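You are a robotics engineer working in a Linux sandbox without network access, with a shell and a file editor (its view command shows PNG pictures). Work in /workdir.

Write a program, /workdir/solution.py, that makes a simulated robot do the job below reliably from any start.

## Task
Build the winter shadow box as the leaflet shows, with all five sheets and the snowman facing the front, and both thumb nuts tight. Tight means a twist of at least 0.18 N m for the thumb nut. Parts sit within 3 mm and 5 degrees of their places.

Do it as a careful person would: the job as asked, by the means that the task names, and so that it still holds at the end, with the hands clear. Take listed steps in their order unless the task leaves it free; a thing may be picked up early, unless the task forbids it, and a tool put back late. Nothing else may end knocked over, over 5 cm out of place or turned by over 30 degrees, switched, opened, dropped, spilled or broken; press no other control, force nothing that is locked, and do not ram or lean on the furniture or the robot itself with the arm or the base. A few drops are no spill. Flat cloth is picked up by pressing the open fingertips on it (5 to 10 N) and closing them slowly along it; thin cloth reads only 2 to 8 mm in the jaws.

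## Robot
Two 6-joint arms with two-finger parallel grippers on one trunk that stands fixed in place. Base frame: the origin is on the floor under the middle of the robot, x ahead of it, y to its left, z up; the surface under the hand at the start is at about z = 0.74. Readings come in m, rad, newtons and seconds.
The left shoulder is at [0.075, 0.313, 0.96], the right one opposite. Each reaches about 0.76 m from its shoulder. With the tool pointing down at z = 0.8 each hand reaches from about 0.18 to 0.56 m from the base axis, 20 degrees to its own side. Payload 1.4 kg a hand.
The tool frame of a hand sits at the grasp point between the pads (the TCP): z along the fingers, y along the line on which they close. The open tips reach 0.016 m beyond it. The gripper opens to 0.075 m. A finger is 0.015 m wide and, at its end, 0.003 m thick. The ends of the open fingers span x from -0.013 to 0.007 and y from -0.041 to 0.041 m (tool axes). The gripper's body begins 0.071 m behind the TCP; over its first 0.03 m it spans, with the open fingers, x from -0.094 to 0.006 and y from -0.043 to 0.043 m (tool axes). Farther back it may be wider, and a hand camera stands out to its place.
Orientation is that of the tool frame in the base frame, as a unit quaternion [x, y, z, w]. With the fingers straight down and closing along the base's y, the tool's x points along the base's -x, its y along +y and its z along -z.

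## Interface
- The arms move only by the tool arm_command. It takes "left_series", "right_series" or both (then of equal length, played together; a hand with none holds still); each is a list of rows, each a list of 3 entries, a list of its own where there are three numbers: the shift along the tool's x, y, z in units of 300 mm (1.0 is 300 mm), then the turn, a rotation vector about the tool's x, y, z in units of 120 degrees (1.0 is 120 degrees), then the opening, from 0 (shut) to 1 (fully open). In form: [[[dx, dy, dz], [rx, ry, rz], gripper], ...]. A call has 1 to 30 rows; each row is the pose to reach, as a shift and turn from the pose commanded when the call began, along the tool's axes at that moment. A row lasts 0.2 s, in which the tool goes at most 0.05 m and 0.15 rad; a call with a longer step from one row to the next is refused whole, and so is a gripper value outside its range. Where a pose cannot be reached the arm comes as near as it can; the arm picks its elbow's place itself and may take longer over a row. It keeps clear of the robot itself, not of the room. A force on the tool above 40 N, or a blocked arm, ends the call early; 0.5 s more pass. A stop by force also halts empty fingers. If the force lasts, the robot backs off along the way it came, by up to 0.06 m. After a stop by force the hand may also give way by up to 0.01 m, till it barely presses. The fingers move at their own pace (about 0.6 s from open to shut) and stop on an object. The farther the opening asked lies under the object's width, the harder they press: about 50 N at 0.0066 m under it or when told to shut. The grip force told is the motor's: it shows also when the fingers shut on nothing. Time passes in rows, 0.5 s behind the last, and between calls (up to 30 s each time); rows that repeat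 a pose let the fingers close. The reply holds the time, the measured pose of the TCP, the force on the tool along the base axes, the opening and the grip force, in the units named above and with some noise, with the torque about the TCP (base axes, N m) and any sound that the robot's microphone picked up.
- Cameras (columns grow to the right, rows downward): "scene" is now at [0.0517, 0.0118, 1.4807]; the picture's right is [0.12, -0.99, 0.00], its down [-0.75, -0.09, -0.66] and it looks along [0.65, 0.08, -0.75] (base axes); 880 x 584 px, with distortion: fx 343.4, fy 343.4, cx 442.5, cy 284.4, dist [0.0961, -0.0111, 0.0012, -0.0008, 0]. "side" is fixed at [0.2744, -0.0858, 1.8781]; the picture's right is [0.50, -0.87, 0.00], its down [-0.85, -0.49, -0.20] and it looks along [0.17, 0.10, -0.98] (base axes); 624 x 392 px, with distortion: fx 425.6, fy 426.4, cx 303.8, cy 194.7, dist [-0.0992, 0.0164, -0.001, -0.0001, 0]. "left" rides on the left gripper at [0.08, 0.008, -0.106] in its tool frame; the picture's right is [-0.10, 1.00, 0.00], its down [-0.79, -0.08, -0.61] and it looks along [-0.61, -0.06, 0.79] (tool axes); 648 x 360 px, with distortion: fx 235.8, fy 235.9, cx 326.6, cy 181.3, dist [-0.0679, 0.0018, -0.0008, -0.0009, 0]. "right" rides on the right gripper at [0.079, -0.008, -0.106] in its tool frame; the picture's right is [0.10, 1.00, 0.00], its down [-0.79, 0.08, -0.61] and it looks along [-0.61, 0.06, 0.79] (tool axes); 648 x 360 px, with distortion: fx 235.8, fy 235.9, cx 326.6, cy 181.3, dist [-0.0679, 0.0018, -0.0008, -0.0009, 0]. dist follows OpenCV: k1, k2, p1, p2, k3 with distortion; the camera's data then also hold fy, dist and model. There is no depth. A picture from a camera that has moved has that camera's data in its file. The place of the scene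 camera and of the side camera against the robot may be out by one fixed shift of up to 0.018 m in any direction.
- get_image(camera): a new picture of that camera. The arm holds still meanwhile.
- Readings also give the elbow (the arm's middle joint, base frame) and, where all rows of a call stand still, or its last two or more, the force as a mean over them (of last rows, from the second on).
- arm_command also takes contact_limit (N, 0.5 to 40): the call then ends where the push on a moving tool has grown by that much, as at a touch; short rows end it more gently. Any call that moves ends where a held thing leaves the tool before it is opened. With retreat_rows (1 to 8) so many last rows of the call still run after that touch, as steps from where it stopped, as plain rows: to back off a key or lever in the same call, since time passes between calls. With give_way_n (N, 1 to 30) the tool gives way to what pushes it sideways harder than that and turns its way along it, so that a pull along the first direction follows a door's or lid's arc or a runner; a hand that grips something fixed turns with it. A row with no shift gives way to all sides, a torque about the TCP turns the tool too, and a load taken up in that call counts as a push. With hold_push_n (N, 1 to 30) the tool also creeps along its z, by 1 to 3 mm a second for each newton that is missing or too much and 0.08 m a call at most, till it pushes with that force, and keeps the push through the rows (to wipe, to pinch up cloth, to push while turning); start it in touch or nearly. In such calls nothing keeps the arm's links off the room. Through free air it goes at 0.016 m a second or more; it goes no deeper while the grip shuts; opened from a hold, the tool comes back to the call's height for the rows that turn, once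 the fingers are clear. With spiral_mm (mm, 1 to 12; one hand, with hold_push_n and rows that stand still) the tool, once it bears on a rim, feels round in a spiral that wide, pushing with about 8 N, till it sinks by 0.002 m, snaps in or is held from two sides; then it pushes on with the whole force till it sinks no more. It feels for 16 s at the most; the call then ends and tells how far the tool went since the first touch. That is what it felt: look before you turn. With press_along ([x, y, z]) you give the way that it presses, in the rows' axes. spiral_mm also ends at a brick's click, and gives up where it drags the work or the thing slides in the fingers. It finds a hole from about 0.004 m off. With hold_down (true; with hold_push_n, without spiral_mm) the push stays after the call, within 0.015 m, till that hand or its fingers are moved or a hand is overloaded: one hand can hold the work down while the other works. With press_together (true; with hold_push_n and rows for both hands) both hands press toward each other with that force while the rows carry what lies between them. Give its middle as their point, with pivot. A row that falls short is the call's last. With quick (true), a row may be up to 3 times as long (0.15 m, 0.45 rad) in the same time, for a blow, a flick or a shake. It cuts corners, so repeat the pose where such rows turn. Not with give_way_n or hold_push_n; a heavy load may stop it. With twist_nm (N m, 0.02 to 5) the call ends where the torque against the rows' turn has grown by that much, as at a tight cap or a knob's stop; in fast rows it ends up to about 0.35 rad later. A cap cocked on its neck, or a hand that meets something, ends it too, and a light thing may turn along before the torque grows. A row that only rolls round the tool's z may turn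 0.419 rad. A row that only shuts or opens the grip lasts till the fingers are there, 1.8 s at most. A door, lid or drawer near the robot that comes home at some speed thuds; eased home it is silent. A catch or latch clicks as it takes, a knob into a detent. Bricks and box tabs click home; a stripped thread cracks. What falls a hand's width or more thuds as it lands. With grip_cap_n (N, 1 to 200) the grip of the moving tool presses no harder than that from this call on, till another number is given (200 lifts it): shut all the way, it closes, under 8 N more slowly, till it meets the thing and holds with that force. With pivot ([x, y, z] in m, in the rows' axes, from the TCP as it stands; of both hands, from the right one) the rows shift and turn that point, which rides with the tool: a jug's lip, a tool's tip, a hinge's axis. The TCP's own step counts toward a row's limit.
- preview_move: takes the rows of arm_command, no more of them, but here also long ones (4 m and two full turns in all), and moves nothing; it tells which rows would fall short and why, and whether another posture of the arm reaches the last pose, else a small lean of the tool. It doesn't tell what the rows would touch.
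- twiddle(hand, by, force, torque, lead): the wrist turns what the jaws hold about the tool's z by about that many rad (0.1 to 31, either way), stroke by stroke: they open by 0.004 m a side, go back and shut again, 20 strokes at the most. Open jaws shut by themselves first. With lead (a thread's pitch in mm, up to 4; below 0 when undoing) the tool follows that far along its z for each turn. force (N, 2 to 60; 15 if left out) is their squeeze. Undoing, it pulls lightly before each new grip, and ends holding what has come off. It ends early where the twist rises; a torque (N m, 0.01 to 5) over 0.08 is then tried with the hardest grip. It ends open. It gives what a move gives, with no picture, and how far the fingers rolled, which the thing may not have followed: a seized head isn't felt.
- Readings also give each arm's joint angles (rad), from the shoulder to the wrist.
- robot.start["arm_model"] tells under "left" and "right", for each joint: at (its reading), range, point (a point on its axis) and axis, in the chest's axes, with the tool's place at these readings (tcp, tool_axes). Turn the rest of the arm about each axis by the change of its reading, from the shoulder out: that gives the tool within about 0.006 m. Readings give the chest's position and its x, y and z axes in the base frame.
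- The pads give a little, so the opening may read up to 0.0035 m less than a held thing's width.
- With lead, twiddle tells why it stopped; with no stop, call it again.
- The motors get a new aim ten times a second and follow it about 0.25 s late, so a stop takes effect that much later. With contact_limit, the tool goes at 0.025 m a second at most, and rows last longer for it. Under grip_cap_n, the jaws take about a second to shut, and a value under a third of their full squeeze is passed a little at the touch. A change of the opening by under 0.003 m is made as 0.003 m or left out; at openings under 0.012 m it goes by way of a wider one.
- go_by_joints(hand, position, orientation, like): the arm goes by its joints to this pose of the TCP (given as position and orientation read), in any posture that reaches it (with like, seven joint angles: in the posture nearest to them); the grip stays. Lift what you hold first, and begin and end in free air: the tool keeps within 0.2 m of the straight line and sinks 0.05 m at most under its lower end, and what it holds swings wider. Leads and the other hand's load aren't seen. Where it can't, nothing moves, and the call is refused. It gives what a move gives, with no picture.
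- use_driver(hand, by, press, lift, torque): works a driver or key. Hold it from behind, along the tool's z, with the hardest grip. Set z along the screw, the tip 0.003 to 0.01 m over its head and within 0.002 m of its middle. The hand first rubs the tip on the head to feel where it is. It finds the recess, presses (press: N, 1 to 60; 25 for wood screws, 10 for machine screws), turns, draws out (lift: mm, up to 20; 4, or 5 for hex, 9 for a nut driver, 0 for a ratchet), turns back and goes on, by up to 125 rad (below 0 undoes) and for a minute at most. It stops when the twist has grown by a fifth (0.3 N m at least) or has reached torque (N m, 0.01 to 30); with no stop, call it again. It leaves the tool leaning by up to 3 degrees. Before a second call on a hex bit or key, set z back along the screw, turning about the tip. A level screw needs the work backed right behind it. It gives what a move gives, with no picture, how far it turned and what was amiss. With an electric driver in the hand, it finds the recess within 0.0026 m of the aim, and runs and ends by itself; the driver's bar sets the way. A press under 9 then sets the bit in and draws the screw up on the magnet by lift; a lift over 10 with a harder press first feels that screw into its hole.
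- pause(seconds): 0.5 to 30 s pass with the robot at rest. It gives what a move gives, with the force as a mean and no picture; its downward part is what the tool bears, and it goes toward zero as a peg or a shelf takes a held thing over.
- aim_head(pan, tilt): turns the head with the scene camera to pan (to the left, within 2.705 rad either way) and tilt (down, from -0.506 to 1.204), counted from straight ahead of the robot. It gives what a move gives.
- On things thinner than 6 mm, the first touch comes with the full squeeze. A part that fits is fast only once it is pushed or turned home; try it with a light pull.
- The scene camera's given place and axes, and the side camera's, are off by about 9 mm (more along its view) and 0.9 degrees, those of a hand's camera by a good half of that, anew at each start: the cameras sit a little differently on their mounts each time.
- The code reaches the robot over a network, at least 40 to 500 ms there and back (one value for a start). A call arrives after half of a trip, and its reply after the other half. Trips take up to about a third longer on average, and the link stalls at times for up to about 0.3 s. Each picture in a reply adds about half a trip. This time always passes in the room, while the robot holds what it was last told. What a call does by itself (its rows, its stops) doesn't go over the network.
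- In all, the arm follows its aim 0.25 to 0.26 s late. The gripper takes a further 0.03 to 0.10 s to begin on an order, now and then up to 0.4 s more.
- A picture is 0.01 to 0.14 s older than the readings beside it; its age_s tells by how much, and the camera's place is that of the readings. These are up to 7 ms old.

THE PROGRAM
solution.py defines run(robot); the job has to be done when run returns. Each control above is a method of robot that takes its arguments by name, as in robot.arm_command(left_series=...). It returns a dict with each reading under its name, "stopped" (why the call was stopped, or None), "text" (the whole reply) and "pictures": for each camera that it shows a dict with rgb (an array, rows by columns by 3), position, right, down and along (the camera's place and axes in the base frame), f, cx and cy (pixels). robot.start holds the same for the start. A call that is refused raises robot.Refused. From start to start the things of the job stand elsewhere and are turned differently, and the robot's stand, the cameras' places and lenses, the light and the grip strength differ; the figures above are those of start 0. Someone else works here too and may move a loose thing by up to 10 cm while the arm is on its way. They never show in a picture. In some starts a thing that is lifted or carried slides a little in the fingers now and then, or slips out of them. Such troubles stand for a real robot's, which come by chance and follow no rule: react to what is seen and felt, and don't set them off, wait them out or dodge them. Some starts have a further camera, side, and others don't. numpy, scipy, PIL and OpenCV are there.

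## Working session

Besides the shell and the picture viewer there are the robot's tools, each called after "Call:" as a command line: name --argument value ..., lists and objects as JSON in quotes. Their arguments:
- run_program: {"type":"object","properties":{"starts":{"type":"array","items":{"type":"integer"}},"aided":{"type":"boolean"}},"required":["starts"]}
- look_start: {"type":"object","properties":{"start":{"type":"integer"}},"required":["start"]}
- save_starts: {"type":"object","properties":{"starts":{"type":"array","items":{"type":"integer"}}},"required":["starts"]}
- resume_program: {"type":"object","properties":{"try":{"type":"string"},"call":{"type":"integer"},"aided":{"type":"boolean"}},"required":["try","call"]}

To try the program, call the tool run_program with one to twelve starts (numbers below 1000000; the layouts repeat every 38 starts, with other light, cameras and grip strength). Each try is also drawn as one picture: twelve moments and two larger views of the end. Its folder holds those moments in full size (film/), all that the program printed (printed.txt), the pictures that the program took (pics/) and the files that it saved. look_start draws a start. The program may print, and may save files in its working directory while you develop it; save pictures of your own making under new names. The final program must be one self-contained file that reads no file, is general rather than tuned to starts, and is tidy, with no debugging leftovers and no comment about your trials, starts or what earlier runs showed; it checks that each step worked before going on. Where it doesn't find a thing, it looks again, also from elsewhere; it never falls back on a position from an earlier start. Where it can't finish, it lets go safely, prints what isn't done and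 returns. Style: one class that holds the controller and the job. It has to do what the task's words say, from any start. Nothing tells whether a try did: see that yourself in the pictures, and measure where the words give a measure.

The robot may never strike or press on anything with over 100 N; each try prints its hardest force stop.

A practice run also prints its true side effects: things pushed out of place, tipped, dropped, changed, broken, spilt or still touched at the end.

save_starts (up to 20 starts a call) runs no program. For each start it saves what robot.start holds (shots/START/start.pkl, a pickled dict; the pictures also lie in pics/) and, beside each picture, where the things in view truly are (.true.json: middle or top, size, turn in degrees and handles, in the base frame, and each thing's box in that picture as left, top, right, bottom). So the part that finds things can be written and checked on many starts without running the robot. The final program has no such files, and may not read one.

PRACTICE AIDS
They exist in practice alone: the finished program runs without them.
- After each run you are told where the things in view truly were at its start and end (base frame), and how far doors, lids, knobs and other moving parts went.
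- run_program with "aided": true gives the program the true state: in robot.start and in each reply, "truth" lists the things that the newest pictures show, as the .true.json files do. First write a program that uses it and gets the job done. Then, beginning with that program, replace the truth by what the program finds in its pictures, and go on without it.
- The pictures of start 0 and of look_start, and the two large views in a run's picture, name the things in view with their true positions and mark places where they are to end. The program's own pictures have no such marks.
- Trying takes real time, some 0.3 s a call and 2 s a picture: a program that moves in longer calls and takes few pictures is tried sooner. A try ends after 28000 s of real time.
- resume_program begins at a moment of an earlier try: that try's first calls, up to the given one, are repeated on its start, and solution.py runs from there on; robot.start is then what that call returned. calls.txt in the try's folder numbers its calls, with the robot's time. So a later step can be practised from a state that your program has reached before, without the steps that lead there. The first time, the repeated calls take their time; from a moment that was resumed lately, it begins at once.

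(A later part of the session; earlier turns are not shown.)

```bash
cd /workdir && cut -c1-200 runs/034_start25/printed.txt | grep -v "DBG sight" | head -90
```

```text
DBG sheets [1, 4, 0, 3, 2] [0.4 0.8 1.  0.9 0.8]
DBG find roof scene [(1.0, 0.95, 0.77, False), (0.55, 0.39, 0.3, False)]
DBG find snowman scene [(0.77, 0.84, 1.0, True)]
DBG find fir scene [(0.63, 0.88, 1.0, True), (0.67, 0.6, 1.0, False)]
DBG find first nut scene [(0.86, 0.95, 1.0, False), (0.84, 0.93, 1.0, False)]
DBG find second nut scene [(0.84, 0.93, 1.0, False)]

=== prepared call 30 clock 57.5 cpu 6
DBG refit snowman 0.74 154 [ 3.2 -3.6  1.5] TRUE [-4.1  5.   0.7] yaw 93 vs 90.3 tilt 95 vs 95
DBG face 0.26 173 168 0.36
DBG face turn 169.7 TRUE [-5.   5.2  1.9] yaw 93 vs -23.0 tilt 95 vs 95
DBG plan snowman 0.76 right 0.044 [ -70.5 -354.7   24.1] yaw 92 pitch 0 yaw -30 pitch 0
[36 p14] DBG refit snowman 0.88 167 [-4.4  2.9  2.3] TRUE [-0.8  2.4 -0.7] yaw 93 vs -20.5 tilt 95 vs 94
DBG approach [-0.3  0.3  0.3]
[38 p15] DBG refit snowman 0.93 161 [ 0.8 -1.1  3. ] TRUE [-1.2  2.5 -1.6] yaw 93 vs -17.6 tilt 95 vs 94
DBG approach [-0.2  0.7 -0.5]
DBG at grasp [ 0.8 -0.2 -0.5 -1.5  0.4 -3.3]
DBG gripped 0.0242 [ 0.7 -0.4 -0.5  0.   0.5  1.4]
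[41 p16] DBG held snowman resting 0.65 116 [  0.6  -0.1   0.1   0.2 -48.   -5. ] TRUE [-1.3  0.2  1.7] yaw 93 vs -30.1 tilt 95 vs 97
DBG held snowman  0.66 116 [-0.4  0.1  0.1  0.3 19.9 -2.1] TRUE [-1.8  3.5  2.6] yaw -29 vs -139.2 tilt 92 vs 94
DBG hover [ 9.   1.  -1.9 -1.  -6.5  1.7]
DBG lowered [-2.4 -0.5  1.1 -1.2  1.6 -1. ]
DBG refit snowman 0.89 158 [-2.3  4.5  1.5] TRUE [-0.8  0.1  0.6] yaw -29 vs -147.2 tilt 95 vs 95
DBG face 0.19 0 1 0.59
DBG face turn 1.1 TRUE [-1.8  0.1  2. ] yaw -29 vs -150.2 tilt 95 vs 95
DBG refit snowman 0.94 161 [-1.  -0.1  1. ] TRUE [-0.7  0.2  1. ] yaw -29 vs -149.9 tilt 95 vs 95
DBG face 0.18 359 0 0.62
DBG face turn -0.1 TRUE [-1.4  0.2  2. ] yaw -29 vs -149.7 tilt 95 vs 95
DBG plan snowman 0.6 right 0.044 [ -40.5 -354.7   24.2] yaw -30 pitch 0 yaw -30 pitch 0
[59 p20] DBG refit snowman 0.9 169 [-0.5 -0.3  1.3] TRUE [-0.9  0.6  0.6] yaw -29 vs -148.7 tilt 95 vs 95
DBG approach [ 0.2 -0.5  1.1]
[61 p21] DBG refit snowman 0.92 161 [-0.8  0.8  1.8] TRUE [-0.6  0.1 -0.2] yaw -29 vs -146.2 tilt 95 vs 94
DBG approach [ 0.5 -0.3  0.7]
DBG at grasp [ 0.6 -0.   0.7 -0.5 -0.6 -4.3]
DBG gripped 0.0244 [ 0.5 -0.2  1.3  0.2 -0.3 -7.5]
[64 p22] DBG held snowman resting 0.75 110 [ 0.5 -0.   0.  -0.5 10.4  7.2] TRUE [-1.9  0.9  1.5] yaw -29 vs -142.6 tilt 95 vs 94
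DBG held snowman  0.87 110 [-0.4 -0.   1.3  0.1 -9.2 -2.3] TRUE [-1.1  0.8 -0.2] yaw -29 vs -153.4 tilt 96 vs 96
DBG hover [ 7.7  0.8  1.   2.1  6.3 -0.8]
DBG lowered [-0.9 -0.2 -0.4  0.5  1.3  0.7]
DBG refit snowman 0.94 160 [-0.8  1.2 -0.5] TRUE [-0.4  0.1  0.8] yaw -29 vs -150.5 tilt 95 vs 95
DBG face 0.17 0 0 0.54
DBG face turn 0.2 TRUE [-1.3  0.1  2. ] yaw -29 vs -151.1 tilt 95 vs 95
DBG refit snowman 0.96 160 [-0.5  0.   0.9] TRUE [-0.8  0.   1.2] yaw -29 vs -151.3 tilt 95 vs 95
DBG face 0.18 359 359 0.6
DBG face turn -0.6 TRUE [-1.4  0.   2. ] yaw -29 vs -149.4 tilt 95 vs 95
DBG plan snowman 0.61 right 0.044 [ -40.6 -354.7   24.2] yaw -30 pitch 0 yaw -30 pitch 0
[81 p26] DBG refit snowman 0.86 167 [-0.6 -0.8  1.1] TRUE [-0.8  0.8  0.8] yaw -29 vs -148.3 tilt 95 vs 95
DBG approach [-0.  -0.7 -0.5]
[83 p27] DBG refit snowman 0.89 159 [-0.7  0.1  1.7] TRUE [-0.6  0.9 -0. ] yaw -29 vs -146.4 tilt 95 vs 94
DBG approach [ 0.4  0.4 -0.2]
DBG at grasp [ 0.2 -0.5 -0.2 -0.7 -1.  -2.5]
DBG gripped 0.0244 [ 0.8 -1.4  1.6  3.3  2.  -5.1]
[86 p28] DBG held snowman resting 0.63 116 [  0.3   0.2   0.1  -0.2 -12.3  -1.8] TRUE [-2.1  1.5  1.8] yaw -30 vs -150.0 tilt 95 vs 95
DBG held snowman  0.75 110 [-0.5 -0.   0.7  0.1  9.1 -0.9] TRUE [-1.5  0.7  1. ] yaw -30 vs -146.7 tilt 95 vs 95
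DBG hover [ 7.2  1.  -1.9 -2.9 -0.2  6.8]
DBG lowered [-1.7 -0.  -0.1  2.9 -1.7 -0.9]
DBG refit snowman 0.95 158 [-0.6  0.9  0.6] TRUE [-0.5 -0.1  0.5] yaw -29 vs -149.4 tilt 95 vs 95
DBG face 0.21 7 7 0.55
DBG face turn 7.3 TRUE [-1.6 -0.1  2.1] yaw -29 vs 169.1 tilt 95 vs 95
DBG refit snowman 0.92 160 [-1.3  0.1  1.4] TRUE [-0.3 -0.2  0.6] yaw -29 vs 169.3 tilt 95 vs 95
DBG face 0.2 0 0 0.68
DBG face turn -0.1 TRUE [-1.3 -0.1  2. ] yaw -29 vs 169.8 tilt 95 vs 95
DBG plan snowman 0.44 right 0.044 [ -40.6 -354.7   24.2] yaw -30 pitch 0 yaw -30 pitch 0
[103 p32] DBG refit snowman 0.9 163 [-0.6 -0.4  0.9] TRUE [-0.6  0.3  1. ] yaw -29 vs 170.7 tilt 95 vs 95
DBG approach [ 1.5 -0.7  0.9]
[105 p33] DBG refit snowman 0.9 162 [-0.5 -0.3  2.3] TRUE [-0.5  0.7 -0.5] yaw -29 vs 171.3 tilt 95 vs 95
DBG approach [1.2 0.3 1.1]
DBG at grasp [ 0.9 -0.9  1.1  0.6  2.5 -5.9]
DBG gripped 0.0244 [ 1.  -1.3  2.1  2.6  3.9 -5.8]
[108 p34] DBG held snowman resting 0.7 110 [-0.7 -0.1  0.1  0.1 29.4  2.6] TRUE [-1.5  1.1  1.5] yaw -28 vs -178.8 tilt 95 vs 93
DBG held snowman  0.85 109 [ -0.3   0.    1.4  -0.3 -15.7   3.1] TRUE [-0.6  1.1  0.3] yaw -28 vs 164.5 tilt 97 vs 96
DBG hover [ 5.8 -0.7  2.2  4.6  6.8  3.2]
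DBG lowered [-0.9 -0.8  2.3  2.   8.4  3.4]
DBG refit snowman 0.94 160 [-0.7  0.9 -0.4] TRUE [-0.8 -0.3  0.6] yaw -29 vs 168.8 tilt 95 vs 95
DBG face 0.21 353 353 0.68
DBG face turn -7.0 TRUE [-1.7 -0.3  1.9] yaw -29 vs -149.0 tilt 95 vs 95
DBG refit snowman 0.92 156 [-0.9 -0.1  0.8] TRUE [-0.8 -0.2  1.1] yaw -29 vs -148.9 tilt 95 vs 95
DBG face 0.2 0 0 0.69
DBG face turn 0.3 TRUE [-1.4 -0.2  1.9] yaw -29 vs -149.7 tilt 95 vs 95
DBG plan snowman 0.59 right 0.044 [ -40.5 -354.7   24.1] yaw -30 pitch 0 yaw -30 pitch 0
[125 p38] DBG refit snowman 0.88 171 [-0.4 -0.1  1.3] TRUE [-0.9  0.   0.6] yaw -29 vs -149.6 tilt 95 vs 95
DBG approach [0.9 0.3 0.6]
[127 p39] DBG refit snowman 0.92 162 [-1.  -0.1  1.7] TRUE [-0.5  0.4  0.1] yaw -29 vs -148.9 tilt 95 vs 95
DBG approach [-0.3  0.3 -0.3]
DBG at grasp [-0.4 -0.1 -0.3  0.6  2.5 -3.2]
DBG gripped 0.0244 [ 0.  -0.6  2.3  0.6 -1.2 -3.1]
[130 p40] DBG held snowman resting 0.71 110 [ 1.   0.1  0.  -0.2  1.5 -0.1] TRUE [-2.   1.6  1.8] yaw -29 vs -148.5 tilt 95 vs 95
DBG held snowman  0.81 113 [ -0.4  -0.1   1.9   0.7 -23.2  -2.9] TRUE [-1.   0.5 -0.3] yaw -30 vs -155.7 tilt 96 vs 96
DBG hover [ 8.4  3.1 -1.4  5.4 -3.9 -6.8]
DBG lowered [-0.4 -0.9  1.3 -2.9  2.1  1.4]
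```

```bash
cd /workdir && cat > t46.py <<'E'
from lib import *
import lib,sys
b,v=from_pic('034_start25',19)
name='snowman'; at=b.where(name); print(at, b.box[:3,3])
spots=b.free_spots(name); print(len(spots))
part=PARTS[name]
for cost,T in spots[:8]:
    n=0;best=[]
    for (c,G,w) in b.grasps(name,at):
        for h in SIDE:
            if b.reserve(h,G)<0: continue
            e=list(b.endings(h,part,inv(at)@G,[(cost,T,True)]))
            if e: best.append((h,lib.dbg_angles(G),len(e), b.rate(h,[G,b.backed(G,.025),b.backed(G,.05),shifted(G,dz=.03)],w,b.obstacles(name))[0], min(b.rate(h,[x[2],b.backed(x[2],.04),shifted(x[2],dz=.03)],w-.004,b.obstacles(name))[0] for x in e)))
    print((inv(b.box)@T)[:2,3]*1000,best)
print([(lib.dbg_angles(G),round(b.reserve('right',G),2)) for c,G,w in b.grasps(name,at) if c==0])
E
python3 t46.py
```

```text
[[-0.2  0.5 -0.9  0.4]
 [-0.1  0.9  0.5 -0.3]
 [ 1.   0.1 -0.1  0.8]
 [ 0.   0.   0.   1. ]] [0.5 0.  0.7]
18
[ -66. -340.] [('right', 'yaw -30 pitch 44', 8, inf, 0.08426027449809266)]
[ -96. -325.] [('right', 'yaw -30 pitch 44', 9, inf, 0.07887882354451618)]
[ -66. -310.] [('right', 'yaw -30 pitch 44', 8, inf, 0.09431229425349108)]
[ -51. -280.] [('right', 'yaw -30 pitch 44', 8, inf, 0.10222997690919085)]
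[ -81. -280.] [('right', 'yaw -30 pitch 44', 8, inf, 0.10047832475643258)]
[ -36. -310.] [('right', 'yaw -30 pitch 44', 7, inf, 0.09581019548267954)]
[ -21. -250.] [('right', 'yaw -30 pitch 44', 6, inf, 0.11024856489650295)]
[  -6. -190.] [('right', 'yaw -30 pitch 44', 4, inf, 0.16527310614521226)]
[('yaw 150 pitch 44', -0.81), ('yaw 150 pitch 36', -0.75), ('yaw 150 pitch 24', -0.67), ('yaw 150 pitch 12', -0.6), ('yaw 150 pitch 0', -0.53), ('yaw 150 pitch -15', -0.46), ('yaw 150 pitch -30', -0.43), ('yaw -30 pitch 44', 0.53), ('yaw -30 pitch 36', 0.65), ('yaw -30 pitch 24', 0.84), ('yaw -30 pitch 12', 1.07), ('yaw -30 pitch 0', 0.8), ('yaw -30 pitch -15', 0.44), ('yaw -30 pitch -30', 0.03)]
```

```bash
cd /workdir && cat > t47.py <<'E'
from t18 import *
for i in range(38):
    T=alltruth(i)
    for n in ('wooden snowman figure','wooden fir figure'):
        t=T[n]
        if t['tilt']>45: print(i,n[7:10],t['centre'],t['tilt'],t['size'],(np.array(t['centre'][:2])-box_of(i)[:2,3]).round(3))
E
python3 t47.py; cut -c1-170 runs/034_start9/printed.txt | grep -v "DBG sight" | sed -n 8,30p
```

```text
7 sno [0.511, -0.276, 0.752] 95 [0.026, 0.026, 0.059] [-0.   -0.41]
7 fir [0.448, -0.278, 0.752] 101 [0.029, 0.029, 0.06] [-0.07 -0.42]
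9 fir [0.321, -0.315, 0.753] 101 [0.029, 0.029, 0.06] [-0.19 -0.25]
10 fir [0.424, -0.332, 0.752] 101 [0.029, 0.029, 0.06] [-0.09 -0.42]
12 fir [0.348, -0.32, 0.752] 101 [0.029, 0.029, 0.06] [-0.17 -0.31]
15 sno [0.392, -0.251, 0.752] 95 [0.026, 0.026, 0.059] [-0.17 -0.19]
16 sno [0.396, -0.341, 0.752] 95 [0.026, 0.026, 0.059] [-0.17 -0.33]
17 sno [0.34, -0.33, 0.752] 95 [0.026, 0.026, 0.059] [-0.17 -0.27]
18 sno [0.399, -0.294, 0.752] 95 [0.026, 0.026, 0.059] [-0.16 -0.33]
20 sno [0.342, -0.282, 0.752] 95 [0.026, 0.026, 0.059] [-0.17 -0.27]
22 fir [0.392, -0.367, 0.752] 101 [0.029, 0.029, 0.06] [-0.17 -0.35]
23 fir [0.352, -0.035, 0.753] 101 [0.029, 0.029, 0.06] [-0.16  0.03]
24 fir [0.385, -0.199, 0.752] 101 [0.029, 0.029, 0.06] [-0.18 -0.19]
25 sno [0.408, -0.381, 0.752] 95 [0.026, 0.026, 0.059] [-0.1  -0.42]
25 fir [0.335, -0.201, 0.753] 101 [0.029, 0.029, 0.06] [-0.18 -0.24]
29 sno [0.389, -0.252, 0.752] 95 [0.026, 0.026, 0.059] [-0.17 -0.24]
30 sno [0.334, -0.172, 0.752] 95 [0.026, 0.026, 0.059] [-0.18 -0.26]
31 fir [0.371, -0.027, 0.752] 101 [0.029, 0.029, 0.06] [-0.19 -0.01]
32 fir [0.323, -0.101, 0.752] 101 [0.029, 0.029, 0.06] [-0.19 -0.24]
34 sno [0.399, -0.265, 0.752] 95 [0.026, 0.026, 0.059] [-0.16 -0.25]
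34 fir [0.577, -0.422, 0.752] 101 [0.029, 0.029, 0.06] [ 0.01 -0.41]
37 sno [0.39, -0.06, 0.752] 95 [0.026, 0.026, 0.059] [-0.17 -0.05]
=== prepared call 34 clock 66.8 cpu 7
DBG refit fir 0.85 134 [0.9 1.5 1.9] TRUE [-1.8  0.1  1.8] yaw 24 vs -15.3 tilt 101 vs 101
DBG plan fir 0.29 right 0.046 [ -70.1 -325.    29. ] yaw -15 pitch 0 yaw -30 pitch 0
[40 p16] DBG refit fir 0.84 153 [-3.  -1.2  3.8] TRUE [-0.7  1.7  0.7] yaw 24 vs -15.3 tilt 101 vs 101
DBG approach [ 0.7 -0.8  1.1]
[42 p17] DBG refit fir 0.88 143 [-0.9  0.8  3.6] TRUE [-1.6  1.3  1. ] yaw 24 vs -15.3 tilt 101 vs 101
DBG approach [0.9 0.3 0.8]
DBG at grasp [ 0.8 -0.5  0.8  0.9  1.4  0.3]
DBG gripped 0.0277 [ 0.3 -0.6  1.2  1.7 -1.  -0.2]
[45 p18] DBG held fir resting 0.67 97 [ -0.5   0.3  -0.    1.2 -78.4  -5.9] TRUE [-3.3  1.7  5.5] yaw 24 vs -15.0 tilt 101 vs 106
DBG held fir  0.69 87 [-0.1 -0.2  3.1  1.3 64.2 -6.8] TRUE [-0.8  1.6  0.8] yaw -2 vs -30.6 tilt 97 vs 98
DBG hover [-6.6  0.1 -1.2  0.9  0.9  2. ]
DBG lowered [1.8 0.3 0.9 0.2 4.7 0.5]
DBG refit fir 0.82 142 [-4.5 -3.7 -0.8] TRUE [-0.4  0.1  1. ] yaw 96 vs -31.3 tilt 101 vs 101
DBG refit fir 0.85 141 [-1.2  0.2  1.9] TRUE [-1.   0.2  1.7] yaw 96 vs -31.3 tilt 101 vs 101
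DBG plan fir 0.31 right 0.046 [ -55.1 -340.    29. ] yaw -34 pitch 0 yaw -30 pitch 0
[62 p22] DBG refit fir 0.86 150 [-2.1 -0.6  2.9] TRUE [-0.2  1.1  0.6] yaw 96 vs -31.3 tilt 101 vs 101
DBG approach [0.  0.3 0.3]
[64 p23] DBG refit fir 0.92 143 [-0.9  0.8  3.8] TRUE [-0.4  1.1 -0.3] yaw 96 vs -31.3 tilt 101 vs 101
DBG approach [1.  0.6 0.1]
DBG at grasp [ 0.5 -1.   0.1 -0.1  2.2 -0.3]
DBG gripped 0.0276 [ 0.3 -1.3  1.4 -2.7  3.1 -3.3]
[67 p24] DBG held fir resting 0.61 83 [  0.    0.2   0.   -3.  129.1  18.8] TRUE [-2.7  2.2  2. ] yaw 95 vs -27.7 tilt 101 vs 94
```

```bash
cd /workdir && cat > e1.py <<'E'
from ed import sub
sub('src/b_model.py','lying=(95 * DEG, 12.6 * MM))','lying=(95.5 * DEG, 14.8 * MM))')
sub('src/b_model.py','lying=(101 * DEG, 14.2 * MM))','lying=(101 * DEG, 18.2 * MM))')
sub('src/b_model.py','''SHEET = square_part(brick_outline(2, 70, 0, 100, 16), [solid((-2, -70, 0), (2, 70, 100))], waist=94 * MM, width=4 * MM)''',
'''SHEET = square_part(brick_outline(2, 70, 0, 100, 16), [solid((-2, -70, 0), (2, 70, 100))],
                    waist=94 * MM, width=4 * MM, lying=None)''')
sub('src/b_model.py','''# Its waist is the height of the place to grip, and its width the size across that place.
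''','''# Its waist is the height of the place to grip, and its width the size across that place.
# A figure may lie on its side, with the given tilt of its axis and height of its origin.
''')
sub('src/i_handle.py','''        part, circle_yaws, along = PARTS[name], np.arange(-12, 12) * 15 * DEG, 0.0''','''        part, circle_yaws, along, up = PARTS[name], np.arange(-12, 12) * 15 * DEG, 0.0, 0.0''')
sub('src/i_handle.py','''            pitches = dict.fromkeys((44, 36, 24, 12, 0, -15, -30), 0.0)''','''            pitches, up = dict.fromkeys((44, 39, 24, 12, 0, -15, -30), 0.0), 0.0015''')
sub('src/i_handle.py','''        waist = apply(at, (0, along, part.waist))
''','''        waist = apply(at, (0, along, part.waist)) + [0, 0, up]
''')
sub('src/i_handle.py','max(0.0, -34 * DEG - pitch)','max(0.0, -38 * DEG - pitch)')
sub('src/i_handle.py','''            T = shifted(spot, dz=part.lying[1]) @ pose(R=rz(turn * DEG - heading(at, 2)) @ at[:3, :3])
            T = T @ pose((0, 0, -part.height / 2))
''','''            R = rz(turn * DEG - heading(at, 2)) @ at[:3, :3]
            T = pose(spot[:3, 3] + np.r_[-R[:2, 2] * part.height / 2, part.lying[1]], R)
''')
E
python3 e1.py && time python3 t23.py "[7,9,10,12,15,16,17,18,20,22,23,24,25,29,30,31,32,34,37]"
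```

```text
7: | sno:r1.5a sno:r0.5 fir:r1.4a fir:l0.4 nig:l0.8 vil:l0.9 fir:l1.1 sno:l0.8 fro:l0.9 roo:l0.3 fir:l0.7(211,0) sec:l0.7(211,15) 14s
9: fir:r0.1L fir:r1.2a | sno:r0.7a sno:r0.5 fir:r0.4 nig:r0.4 vil:l0.8 fir:r0.5 sno:l0.5 fro:l0.5 roo:r0.1 fir:r1.5(211,60) sec:r0.7(0,211) 13s
10: fir:r2.5a | sno:l0.7 fir:r0.3 nig:l0.4 vil:l0.6 fir:l0.7 sno:l0.6 fro:l0.6 roo:r0.3 fir:l0.7(211,0) sec:l0.7(108,68) 12s
12: sno:r0.7a fir:r1.8a | sno:r0.5 fir:r0.4 nig:l0.4 vil:l0.6 fir:l0.6 sno:l0.6 fro:l0.6 roo:r0.2 fir:r1.0a fir:r0.7(211,12) sec:r0.7(0,211) 25s
15: sno:r2.1a fir:r0.4a | sno:r0.5 fir:r0.4 nig:r0.4 vil:l0.8 fir:r0.5 sno:l0.5 fro:l0.5 roo:r0.1 fir:r1.5(211,60) sec:r0.7(0,211) 15s
16: sno:r2.1a | sno:r0.5 fir:r0.4 nig:l0.4 vil:l0.6 fir:l0.6 sno:l0.6 fro:l0.6 roo:r0.2 fir:r1.9a fir:r0.7(211,12) sec:r0.7(0,211) 25s
17: sno:r1.4L sno:r1.7a | sno:r0.5 fir:l0.4 nig:r0.4 vil:l0.8 fir:r0.5 sno:l0.5 fro:l0.5 roo:r0.1 fir:r1.5(211,60) sec:r0.7(0,211) 11s
18: sno:r1.8a | sno:r1.2 fir:r0.4 nig:l0.4 vil:l0.6 fir:l0.6 sno:l0.6 fro:l0.6 roo:r0.2 fir:r1.1a fir:r0.9(211,0) sec:r0.7(36,211) 27s
20: sno:r1.5L sno:r2.0a fir:r0.2a | sno:l2.1 fir:r0.4 nig:l0.4 vil:l0.6 fir:l0.6 sno:l0.6 fro:l0.6 roo:r0.2 fir:r0.7(211,12) sec:r0.7(0,211) 12s
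22: fir:r1.3a | sno:l2.0 fir:r0.4 nig:l0.4 vil:l0.6 fir:l0.6 sno:l0.6 fro:l0.6 roo:r0.2 fir:r1.0a fir:r0.7(211,12) sec:r0.7(0,211) 23s
23: fir:r1.7a | sno:r0.5 fir:r0.4 nig:r0.4 vil:l0.8 fir:r0.5 sno:l0.5 fro:l0.5 roo:r0.1 fir:r0.7(211,60) sec:r0.7(0,211) 10s
24: sno:r1.0a fir:r1.7a | sno:r0.5 fir:r0.4 nig:l0.4 vil:l0.6 fir:l0.6 sno:l0.6 fro:l0.6 roo:r0.2 fir:r0.8(211,12) sec:r0.7(0,211) 12s
25: sno:r1.6L sno:r1.8a fir:r0.2L fir:r1.6a | sno:r0.4 fir:r0.4 nig:l0.4 vil:l0.6 fir:l0.6 sno:l0.6 fro:l0.6 roo:r0.2 fir:r1.8a fir:l0.8(211,0) sec:l0.7(36,211) 28s
29: sno:r1.8a | sno:r0.6 fir:r0.4 nig:l0.4 vil:l0.6 fir:l0.6 sno:l0.6 fro:l0.6 roo:r0.2 fir:r0.8(211,12) sec:r0.7(0,211) 15s
30: sno:r1.5L sno:r1.6a | sno:r0.2a sno:r0.5 fir:r0.3 nig:l0.4 vil:l0.6 fir:l0.7 sno:l0.6 fro:l0.6 roo:r0.3 fir:r1.8a fir:l0.6(211,0) sec:r0.7(108,68) 37s
31: sno:r0.3a fir:r1.7a | sno:r0.5 fir:r0.4 nig:l0.4 vil:l0.6 fir:l0.6 sno:l0.6 fro:l0.6 roo:r0.2 fir:r1.0a fir:r0.7(211,12) sec:r0.7(0,211) 25s
32: fir:r0.2L fir:r1.4a | sno:r0.5 fir:l0.4 nig:l0.8 vil:l0.9 fir:l1.1 sno:l0.8 fro:l0.9 roo:l0.3 fir:l0.7(211,0) sec:r0.7(211,15) 13s
34: sno:r1.8a | sno:r0.6 fir:r0.3L fir:r1.4a fir:r0.4 nig:l0.4 vil:l0.6 fir:l0.6 sno:l0.6 fro:l0.6 roo:r0.2 fir:r1.0a fir:r0.7(211,12) sec:r0.7(0,211) 39s
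37: sno:r2.6a | sno:l0.9 fir:r0.4 nig:l0.4 vil:l0.6 fir:l0.6 sno:l0.6 fro:l0.6 roo:r0.2 fir:r1.9a fir:r0.7(211,12) sec:r0.7(0,211) 24s
real	6m20.025s
user	6m19.965s
sys	0m0.100s
```

```bash
cd /workdir && cut -c1-190 runs/034_start1/printed.txt | grep -v "DBG sight" | sed -n 8,200p
```

```text
=== prepared call 34 clock 67.3 cpu 7
DBG refit snowman 0.85 144 [-1.2  0.   1.2] TRUE [ 0.3  0.1 -1.6] yaw 104 vs -7.6 tilt 0 vs 0
DBG face 0.17 110 80 0.07
DBG face turn 109.8 TRUE [-0.5 -0.1 -0.5] yaw 104 vs 102.2 tilt 0 vs 0
DBG plan snowman 1.11 right 0.044 [ -96. -145.    9.] yaw -30 pitch 25 yaw 48 pitch 25
[40 p16] DBG refit snowman 0.89 155 [ 0.3 -1.6  1.2] TRUE [-0.7  1.5 -1.7] yaw 104 vs 102.2 tilt 0 vs 0
DBG approach [ 0.6  0.3 -0.1]
[42 p17] DBG refit snowman 0.87 159 [-0.3  0.7  0.5] TRUE [-1.6  1.4 -1. ] yaw 104 vs 102.2 tilt 0 vs 0
DBG approach [-0.1  0.4 -0.6]
DBG at grasp [-0.5 -0.3 -0.4 -3.4 -2.4  0.4]
DBG gripped 0.0241 [-0.4 -0.2 -0.  -4.1 -2.3 -0.7]
[45 p18] DBG held snowman resting 0.77 100 [ -0.   -0.1   0.  -15.  -12.6  -0.8] TRUE [-2.   1.7 -0.5] yaw 104 vs 102.2 tilt 0 vs 1
DBG held snowman  0.85 100 [-0.   0.2  0.2 14.2  1.4 -0.9] TRUE [-1.1 -1.2  0.3] yaw -178 vs 179.8 tilt 1 vs 1
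DBG hover [-1.5  0.6  9.   2.9  3.5 -3.8]
DBG lowered [ 0.5  0.2 -0.5  1.4  1.3 -1.2]
DBG refit snowman 0.87 145 [-1.7 -2.7  0.8] TRUE [-0.3 -0.3 -1.3] yaw -178 vs 180.0 tilt 0 vs 0
DBG face 0.25 1 1 0.7
DBG face turn 1.1 TRUE [-0.8 -0.5 -0.5] yaw -178 vs -178.9 tilt 0 vs 0

=== cleared call 56 clock 104.3 cpu 11
DBG walls [0.0224, 0.0224]
DBG haul 4 [[-0.8, 1.7, 0.9], [-1.6, -2.2, 0.1]] [[-3.9, 0.2, -2.0], [-4.0, -0.5, -2.0]]
DBG haul 8 [[0.4, 2.0, 0.6], [-0.3, -2.6, -0.4]] [[-4.0, 0.7, -2.0], [-4.3, -1.0, -2.0]]
DBG haul 12 [[0.9, 2.1, 0.1], [0.3, -2.8, -0.4]] [[-4.1, 1.3, -2.0], [-4.4, -1.6, -2.0]]
DBG haul 15 [[1.1, 2.9, 0.4], [0.8, -1.9, -0.5]] [[-3.9, 1.7, -2.0], [-4.2, -2.0, -2.0]]
DBG stop None ['right hand out of reach, approached as far as the arm can: row 2 (row 2: the arm would meet the other arm; short by 0.009 m and 0.035 rad)']
DBG find roof scene [(0.98, 0.92, 0.77, False), (0.54, 0.47, 0.37, False)]
DBG find snowman scene [(0.5, 0.76, 1.0, False), (0.43, 0.48, 1.0, True)]
DBG find fir scene [(0.65, 0.82, 1.0, False), (0.51, 0.52, 0.5, False)]
DBG find first nut scene [(0.83, 0.97, 1.0, False)]
DBG find second nut scene [(0.84, 1.0, 1.0, False)]

=== pulled call 103 clock 195.2 cpu 16
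DBG refit snowman 0.55 145 [5.1 3.9 1.3] TRUE [-5.2 -3.4 -1.7] yaw -177 vs 8.0 tilt 0 vs 0
DBG find snowman scene [(0.43, 0.49, 1.0, True), (0.42, 0.42, 1.01, True)]
DBG find snowman scene [(0.49, 0.73, 1.0, False), (0.46, 0.41, 0.69, True)]
DBG refit snowman 0.87 144 [-0.7 -0.3  1.5] TRUE [ 0.8  0.5 -1.9] yaw -177 vs 4.0 tilt 0 vs 0
DBG face 0.22 177 178 0.18
DBG face turn 176.7 TRUE [ 0.4 -0.5 -0.5] yaw -177 vs -179.3 tilt 0 vs 0
DBG plan snowman 0.44 right 0.044 [-54.  40.  21.] yaw 45 pitch 25 yaw 44 pitch 25
[116 p32] DBG refit snowman 0.83 155 [1.9 1.  2.1] TRUE [-1.4 -1.4 -2.6] yaw -177 vs -179.3 tilt 0 vs 0
DBG approach [0.7 0.1 0.7]
[118 p33] DBG refit snowman 0.85 158 [-1.6 -1.1  1.8] TRUE [-1.4 -2.2 -2.3] yaw -177 vs -179.3 tilt 0 vs 0
DBG approach [2.8 2.2 2. ]
DBG approach [0.4 0.5 0.2]
DBG at grasp [ 0.6 -0.1 -0.1 -0.5  4.6  3.6]
DBG gripped 0.0241 [ 0.2 -0.1  0.4 -0.5  1.   3.8]
[123 p34] DBG held snowman resting 0.65 111 [ 0.6  0.2  0.   9.7 62.7  0. ] TRUE [-4.1 -4.   0.5] yaw -177 vs -179.4 tilt 0 vs 4
DBG held snowman  0.69 108 [ -0.2   0.1   0.3  -7.8 -25.5  -0.3] TRUE [-2.8 -4.2  1.4] yaw -178 vs -179.8 tilt 4 vs 2
DBG hover [-0.  -0.4 13.2 -4.5 -0.2  1.9]
DBG lowered [-0.  -0.2  4.1 -2.4  0.6 -0.6]
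DBG held snowman  0.73 109 [-0.1 -0.2  0.   4.6 10.4 -0. ] TRUE [-2.2 -4.2  0.3] yaw -178 vs -180.0 tilt 2 vs 1
DBG hover [-0.4 -0.4 12.1  3.3 -0.6 -2.3]
DBG lowered [-0.5 -2.  -1.2 -5.9  3.   0.6]
[135 p37] DBG held snowman  0.7 86 [ -0.2  -0.    0.2 -19.6  -7.5  -1.1] TRUE [-1.1 -3.7  1.6] yaw -178 vs 180.0 tilt 3 vs 1
DBG lowered [-0.7 -1.  -0.  -3.   4.1  0.7]
DBG refit snowman 0.9 141 [-0.2 -1.6 -0.9] TRUE [-0.9 -0.5 -0. ] yaw -178 vs -180.0 tilt 0 vs 0
DBG face 0.16 2 2 0.33
DBG face turn 2.1 TRUE [-0.3 -0.5 -0.5] yaw -178 vs -177.8 tilt 0 vs 0
DBG sits snowman [ 0.4 -0.4  0. ] 2.2 TRUE [-0.3 -0.5 -0.5] yaw -178 vs -177.8 tilt 0 vs 0

=== snowman call 142 clock 266.3 cpu 23
DBG refit fir 0.87 117 [0.8 1.1 0.1] TRUE [-0.5 -0.7 -0.1] yaw -68 vs 4.0 tilt 0 vs 0
DBG plan fir 0.34 right 0.046 [-54. -45.  21.] yaw 15 pitch 0 yaw 91 pitch 0
[148 p40] DBG refit fir 0.83 115 [-0.  -0.8  1.4] TRUE [-0.6  0.2 -1.4] yaw -68 vs 4.0 tilt 0 vs 0
DBG approach [-0.6  0.4  0.8]
[150 p41] DBG refit fir 0.82 114 [-0.4 -0.3  1.2] TRUE [-0.9  0.2 -1.2] yaw -68 vs 4.0 tilt 0 vs 0
DBG approach [-0.4  0.  -0. ]
DBG at grasp [-0.3 -0.1 -0.  -0.3 -6.2  3.8]
DBG gripped 0.0274 [ 0.8 -0.   1.4 -0.8 -0.3  5.2]
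[153 p42] DBG held fir resting 0.88 72 [ 0.1 -0.   0.  -5.  16.9 -0. ] TRUE [-1.9 -0.1 -0. ] yaw -68 vs 4.0 tilt 0 vs 1
DBG held fir  0.79 72 [-0.2  0.1  0.5 -0.3 -2.5  0. ] TRUE [ 0.7 -1.5 -0.3] yaw 8 vs 79.9 tilt 1 vs 1
DBG hover [-0.3  0.5 13.4  2.2 -1.6 -1.5]
DBG lowered [ 0.1  0.5 -0.2  0.  -1.7  0.9]
[161 p44] DBG held fir  0.61 69 [-0.2  0.   0.3  1.8 -6.   0. ] TRUE [ 0.4 -1.8 -0.1] yaw 8 vs 80.1 tilt 1 vs 0
DBG lowered [-0.4  0.3  0.   2.4  2.1 -0.2]
DBG refit fir 0.86 110 [ 3.3 -0.  -1. ] TRUE [-2.7 -0.2  0.7] yaw 8 vs 80.1 tilt 0 vs 0
DBG sits fir [ 1.8 -0.9  0. ] 0.0 TRUE [-1.9 -0.2  0. ] yaw 8 vs 80.1 tilt 0 vs 0

=== fir call 168 clock 320.7 cpu 33
DBG plan night sky 0.36 left 0.022 [60.  0. 21.] yaw -90 pitch 25 yaw -90 pitch 25
[172 p46] DBG refit night sky 0.66 68 [-0.7 -2.8 -0.5] TRUE [3.2 2.8 0.5] yaw -180 vs 0.1 tilt 0 vs 1
Traceback (most recent call last):
  File "solution.py", line 2105, in run
    try: body(b)
         ~~~~^^^
  File "solution.py", line 2111, in body
    b.work()
    ~~~~~~^^
  File "solution.py", line 2051, in work
    self.attempt(self.build)
    ~~~~~~~~~~~~^^^^^^^^^^^^
  File "solution.py", line 2026, in attempt
    step(*arguments)
    ~~~~^^^^^^^^^^^^
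  File "solution.py", line 2041, in build
    self.complete(name)
    ~~~~~~~~~~~~~^^^^^^
  File "solution.py", line 2007, in complete
    if (self.fit_figure if name in FIGURES else self.fit_sheet if name in SLOTS
       ~~~~~~~~~~~~~~~~~~~~~~~~~~~~~~~~~~~~~~~~~~~~~~~~~~~~~~~~~~~~~~~~~~~~~~~~
  File "solution.py", line 1870, in fit_sheet
    plan = self.bring(name, SEATS[name], 0.118)
  File "solution.py", line 1709, in bring
    plan = self.fetch(name, make_plan)
  File "solution.py", line 1578, in fetch
    self.take(name, plan)
    ~~~~~~~~~^^^^^^^^^^^^
  File "solution.py", line 1529, in take
    if not self.refit(name, view):
           ~~~~~~~~~~^^^^^^^^^^^^
  File "solution.py", line 1197, in refit
    self.put(name, self.grounded(part, fit.pose, view.pose[:3, 3]))
                   ~~~~~~~~~~~~~^^^^^^^^^^^^^^^^^^^^^^^^^^^^^^^^^^
  File "solution.py", line 1202, in grounded
    lift = part.lying[1] if part.lying and lies(T) else 0.0
                            ^^^^^^^^^^
AttributeError: 'types.SimpleNamespace' object has no attribute 'lying'


=== end call 172 clock 332.7 cpu 33
```

```bash
cd /workdir && python3 mk.py b1.py
```

```text
(no output)
```

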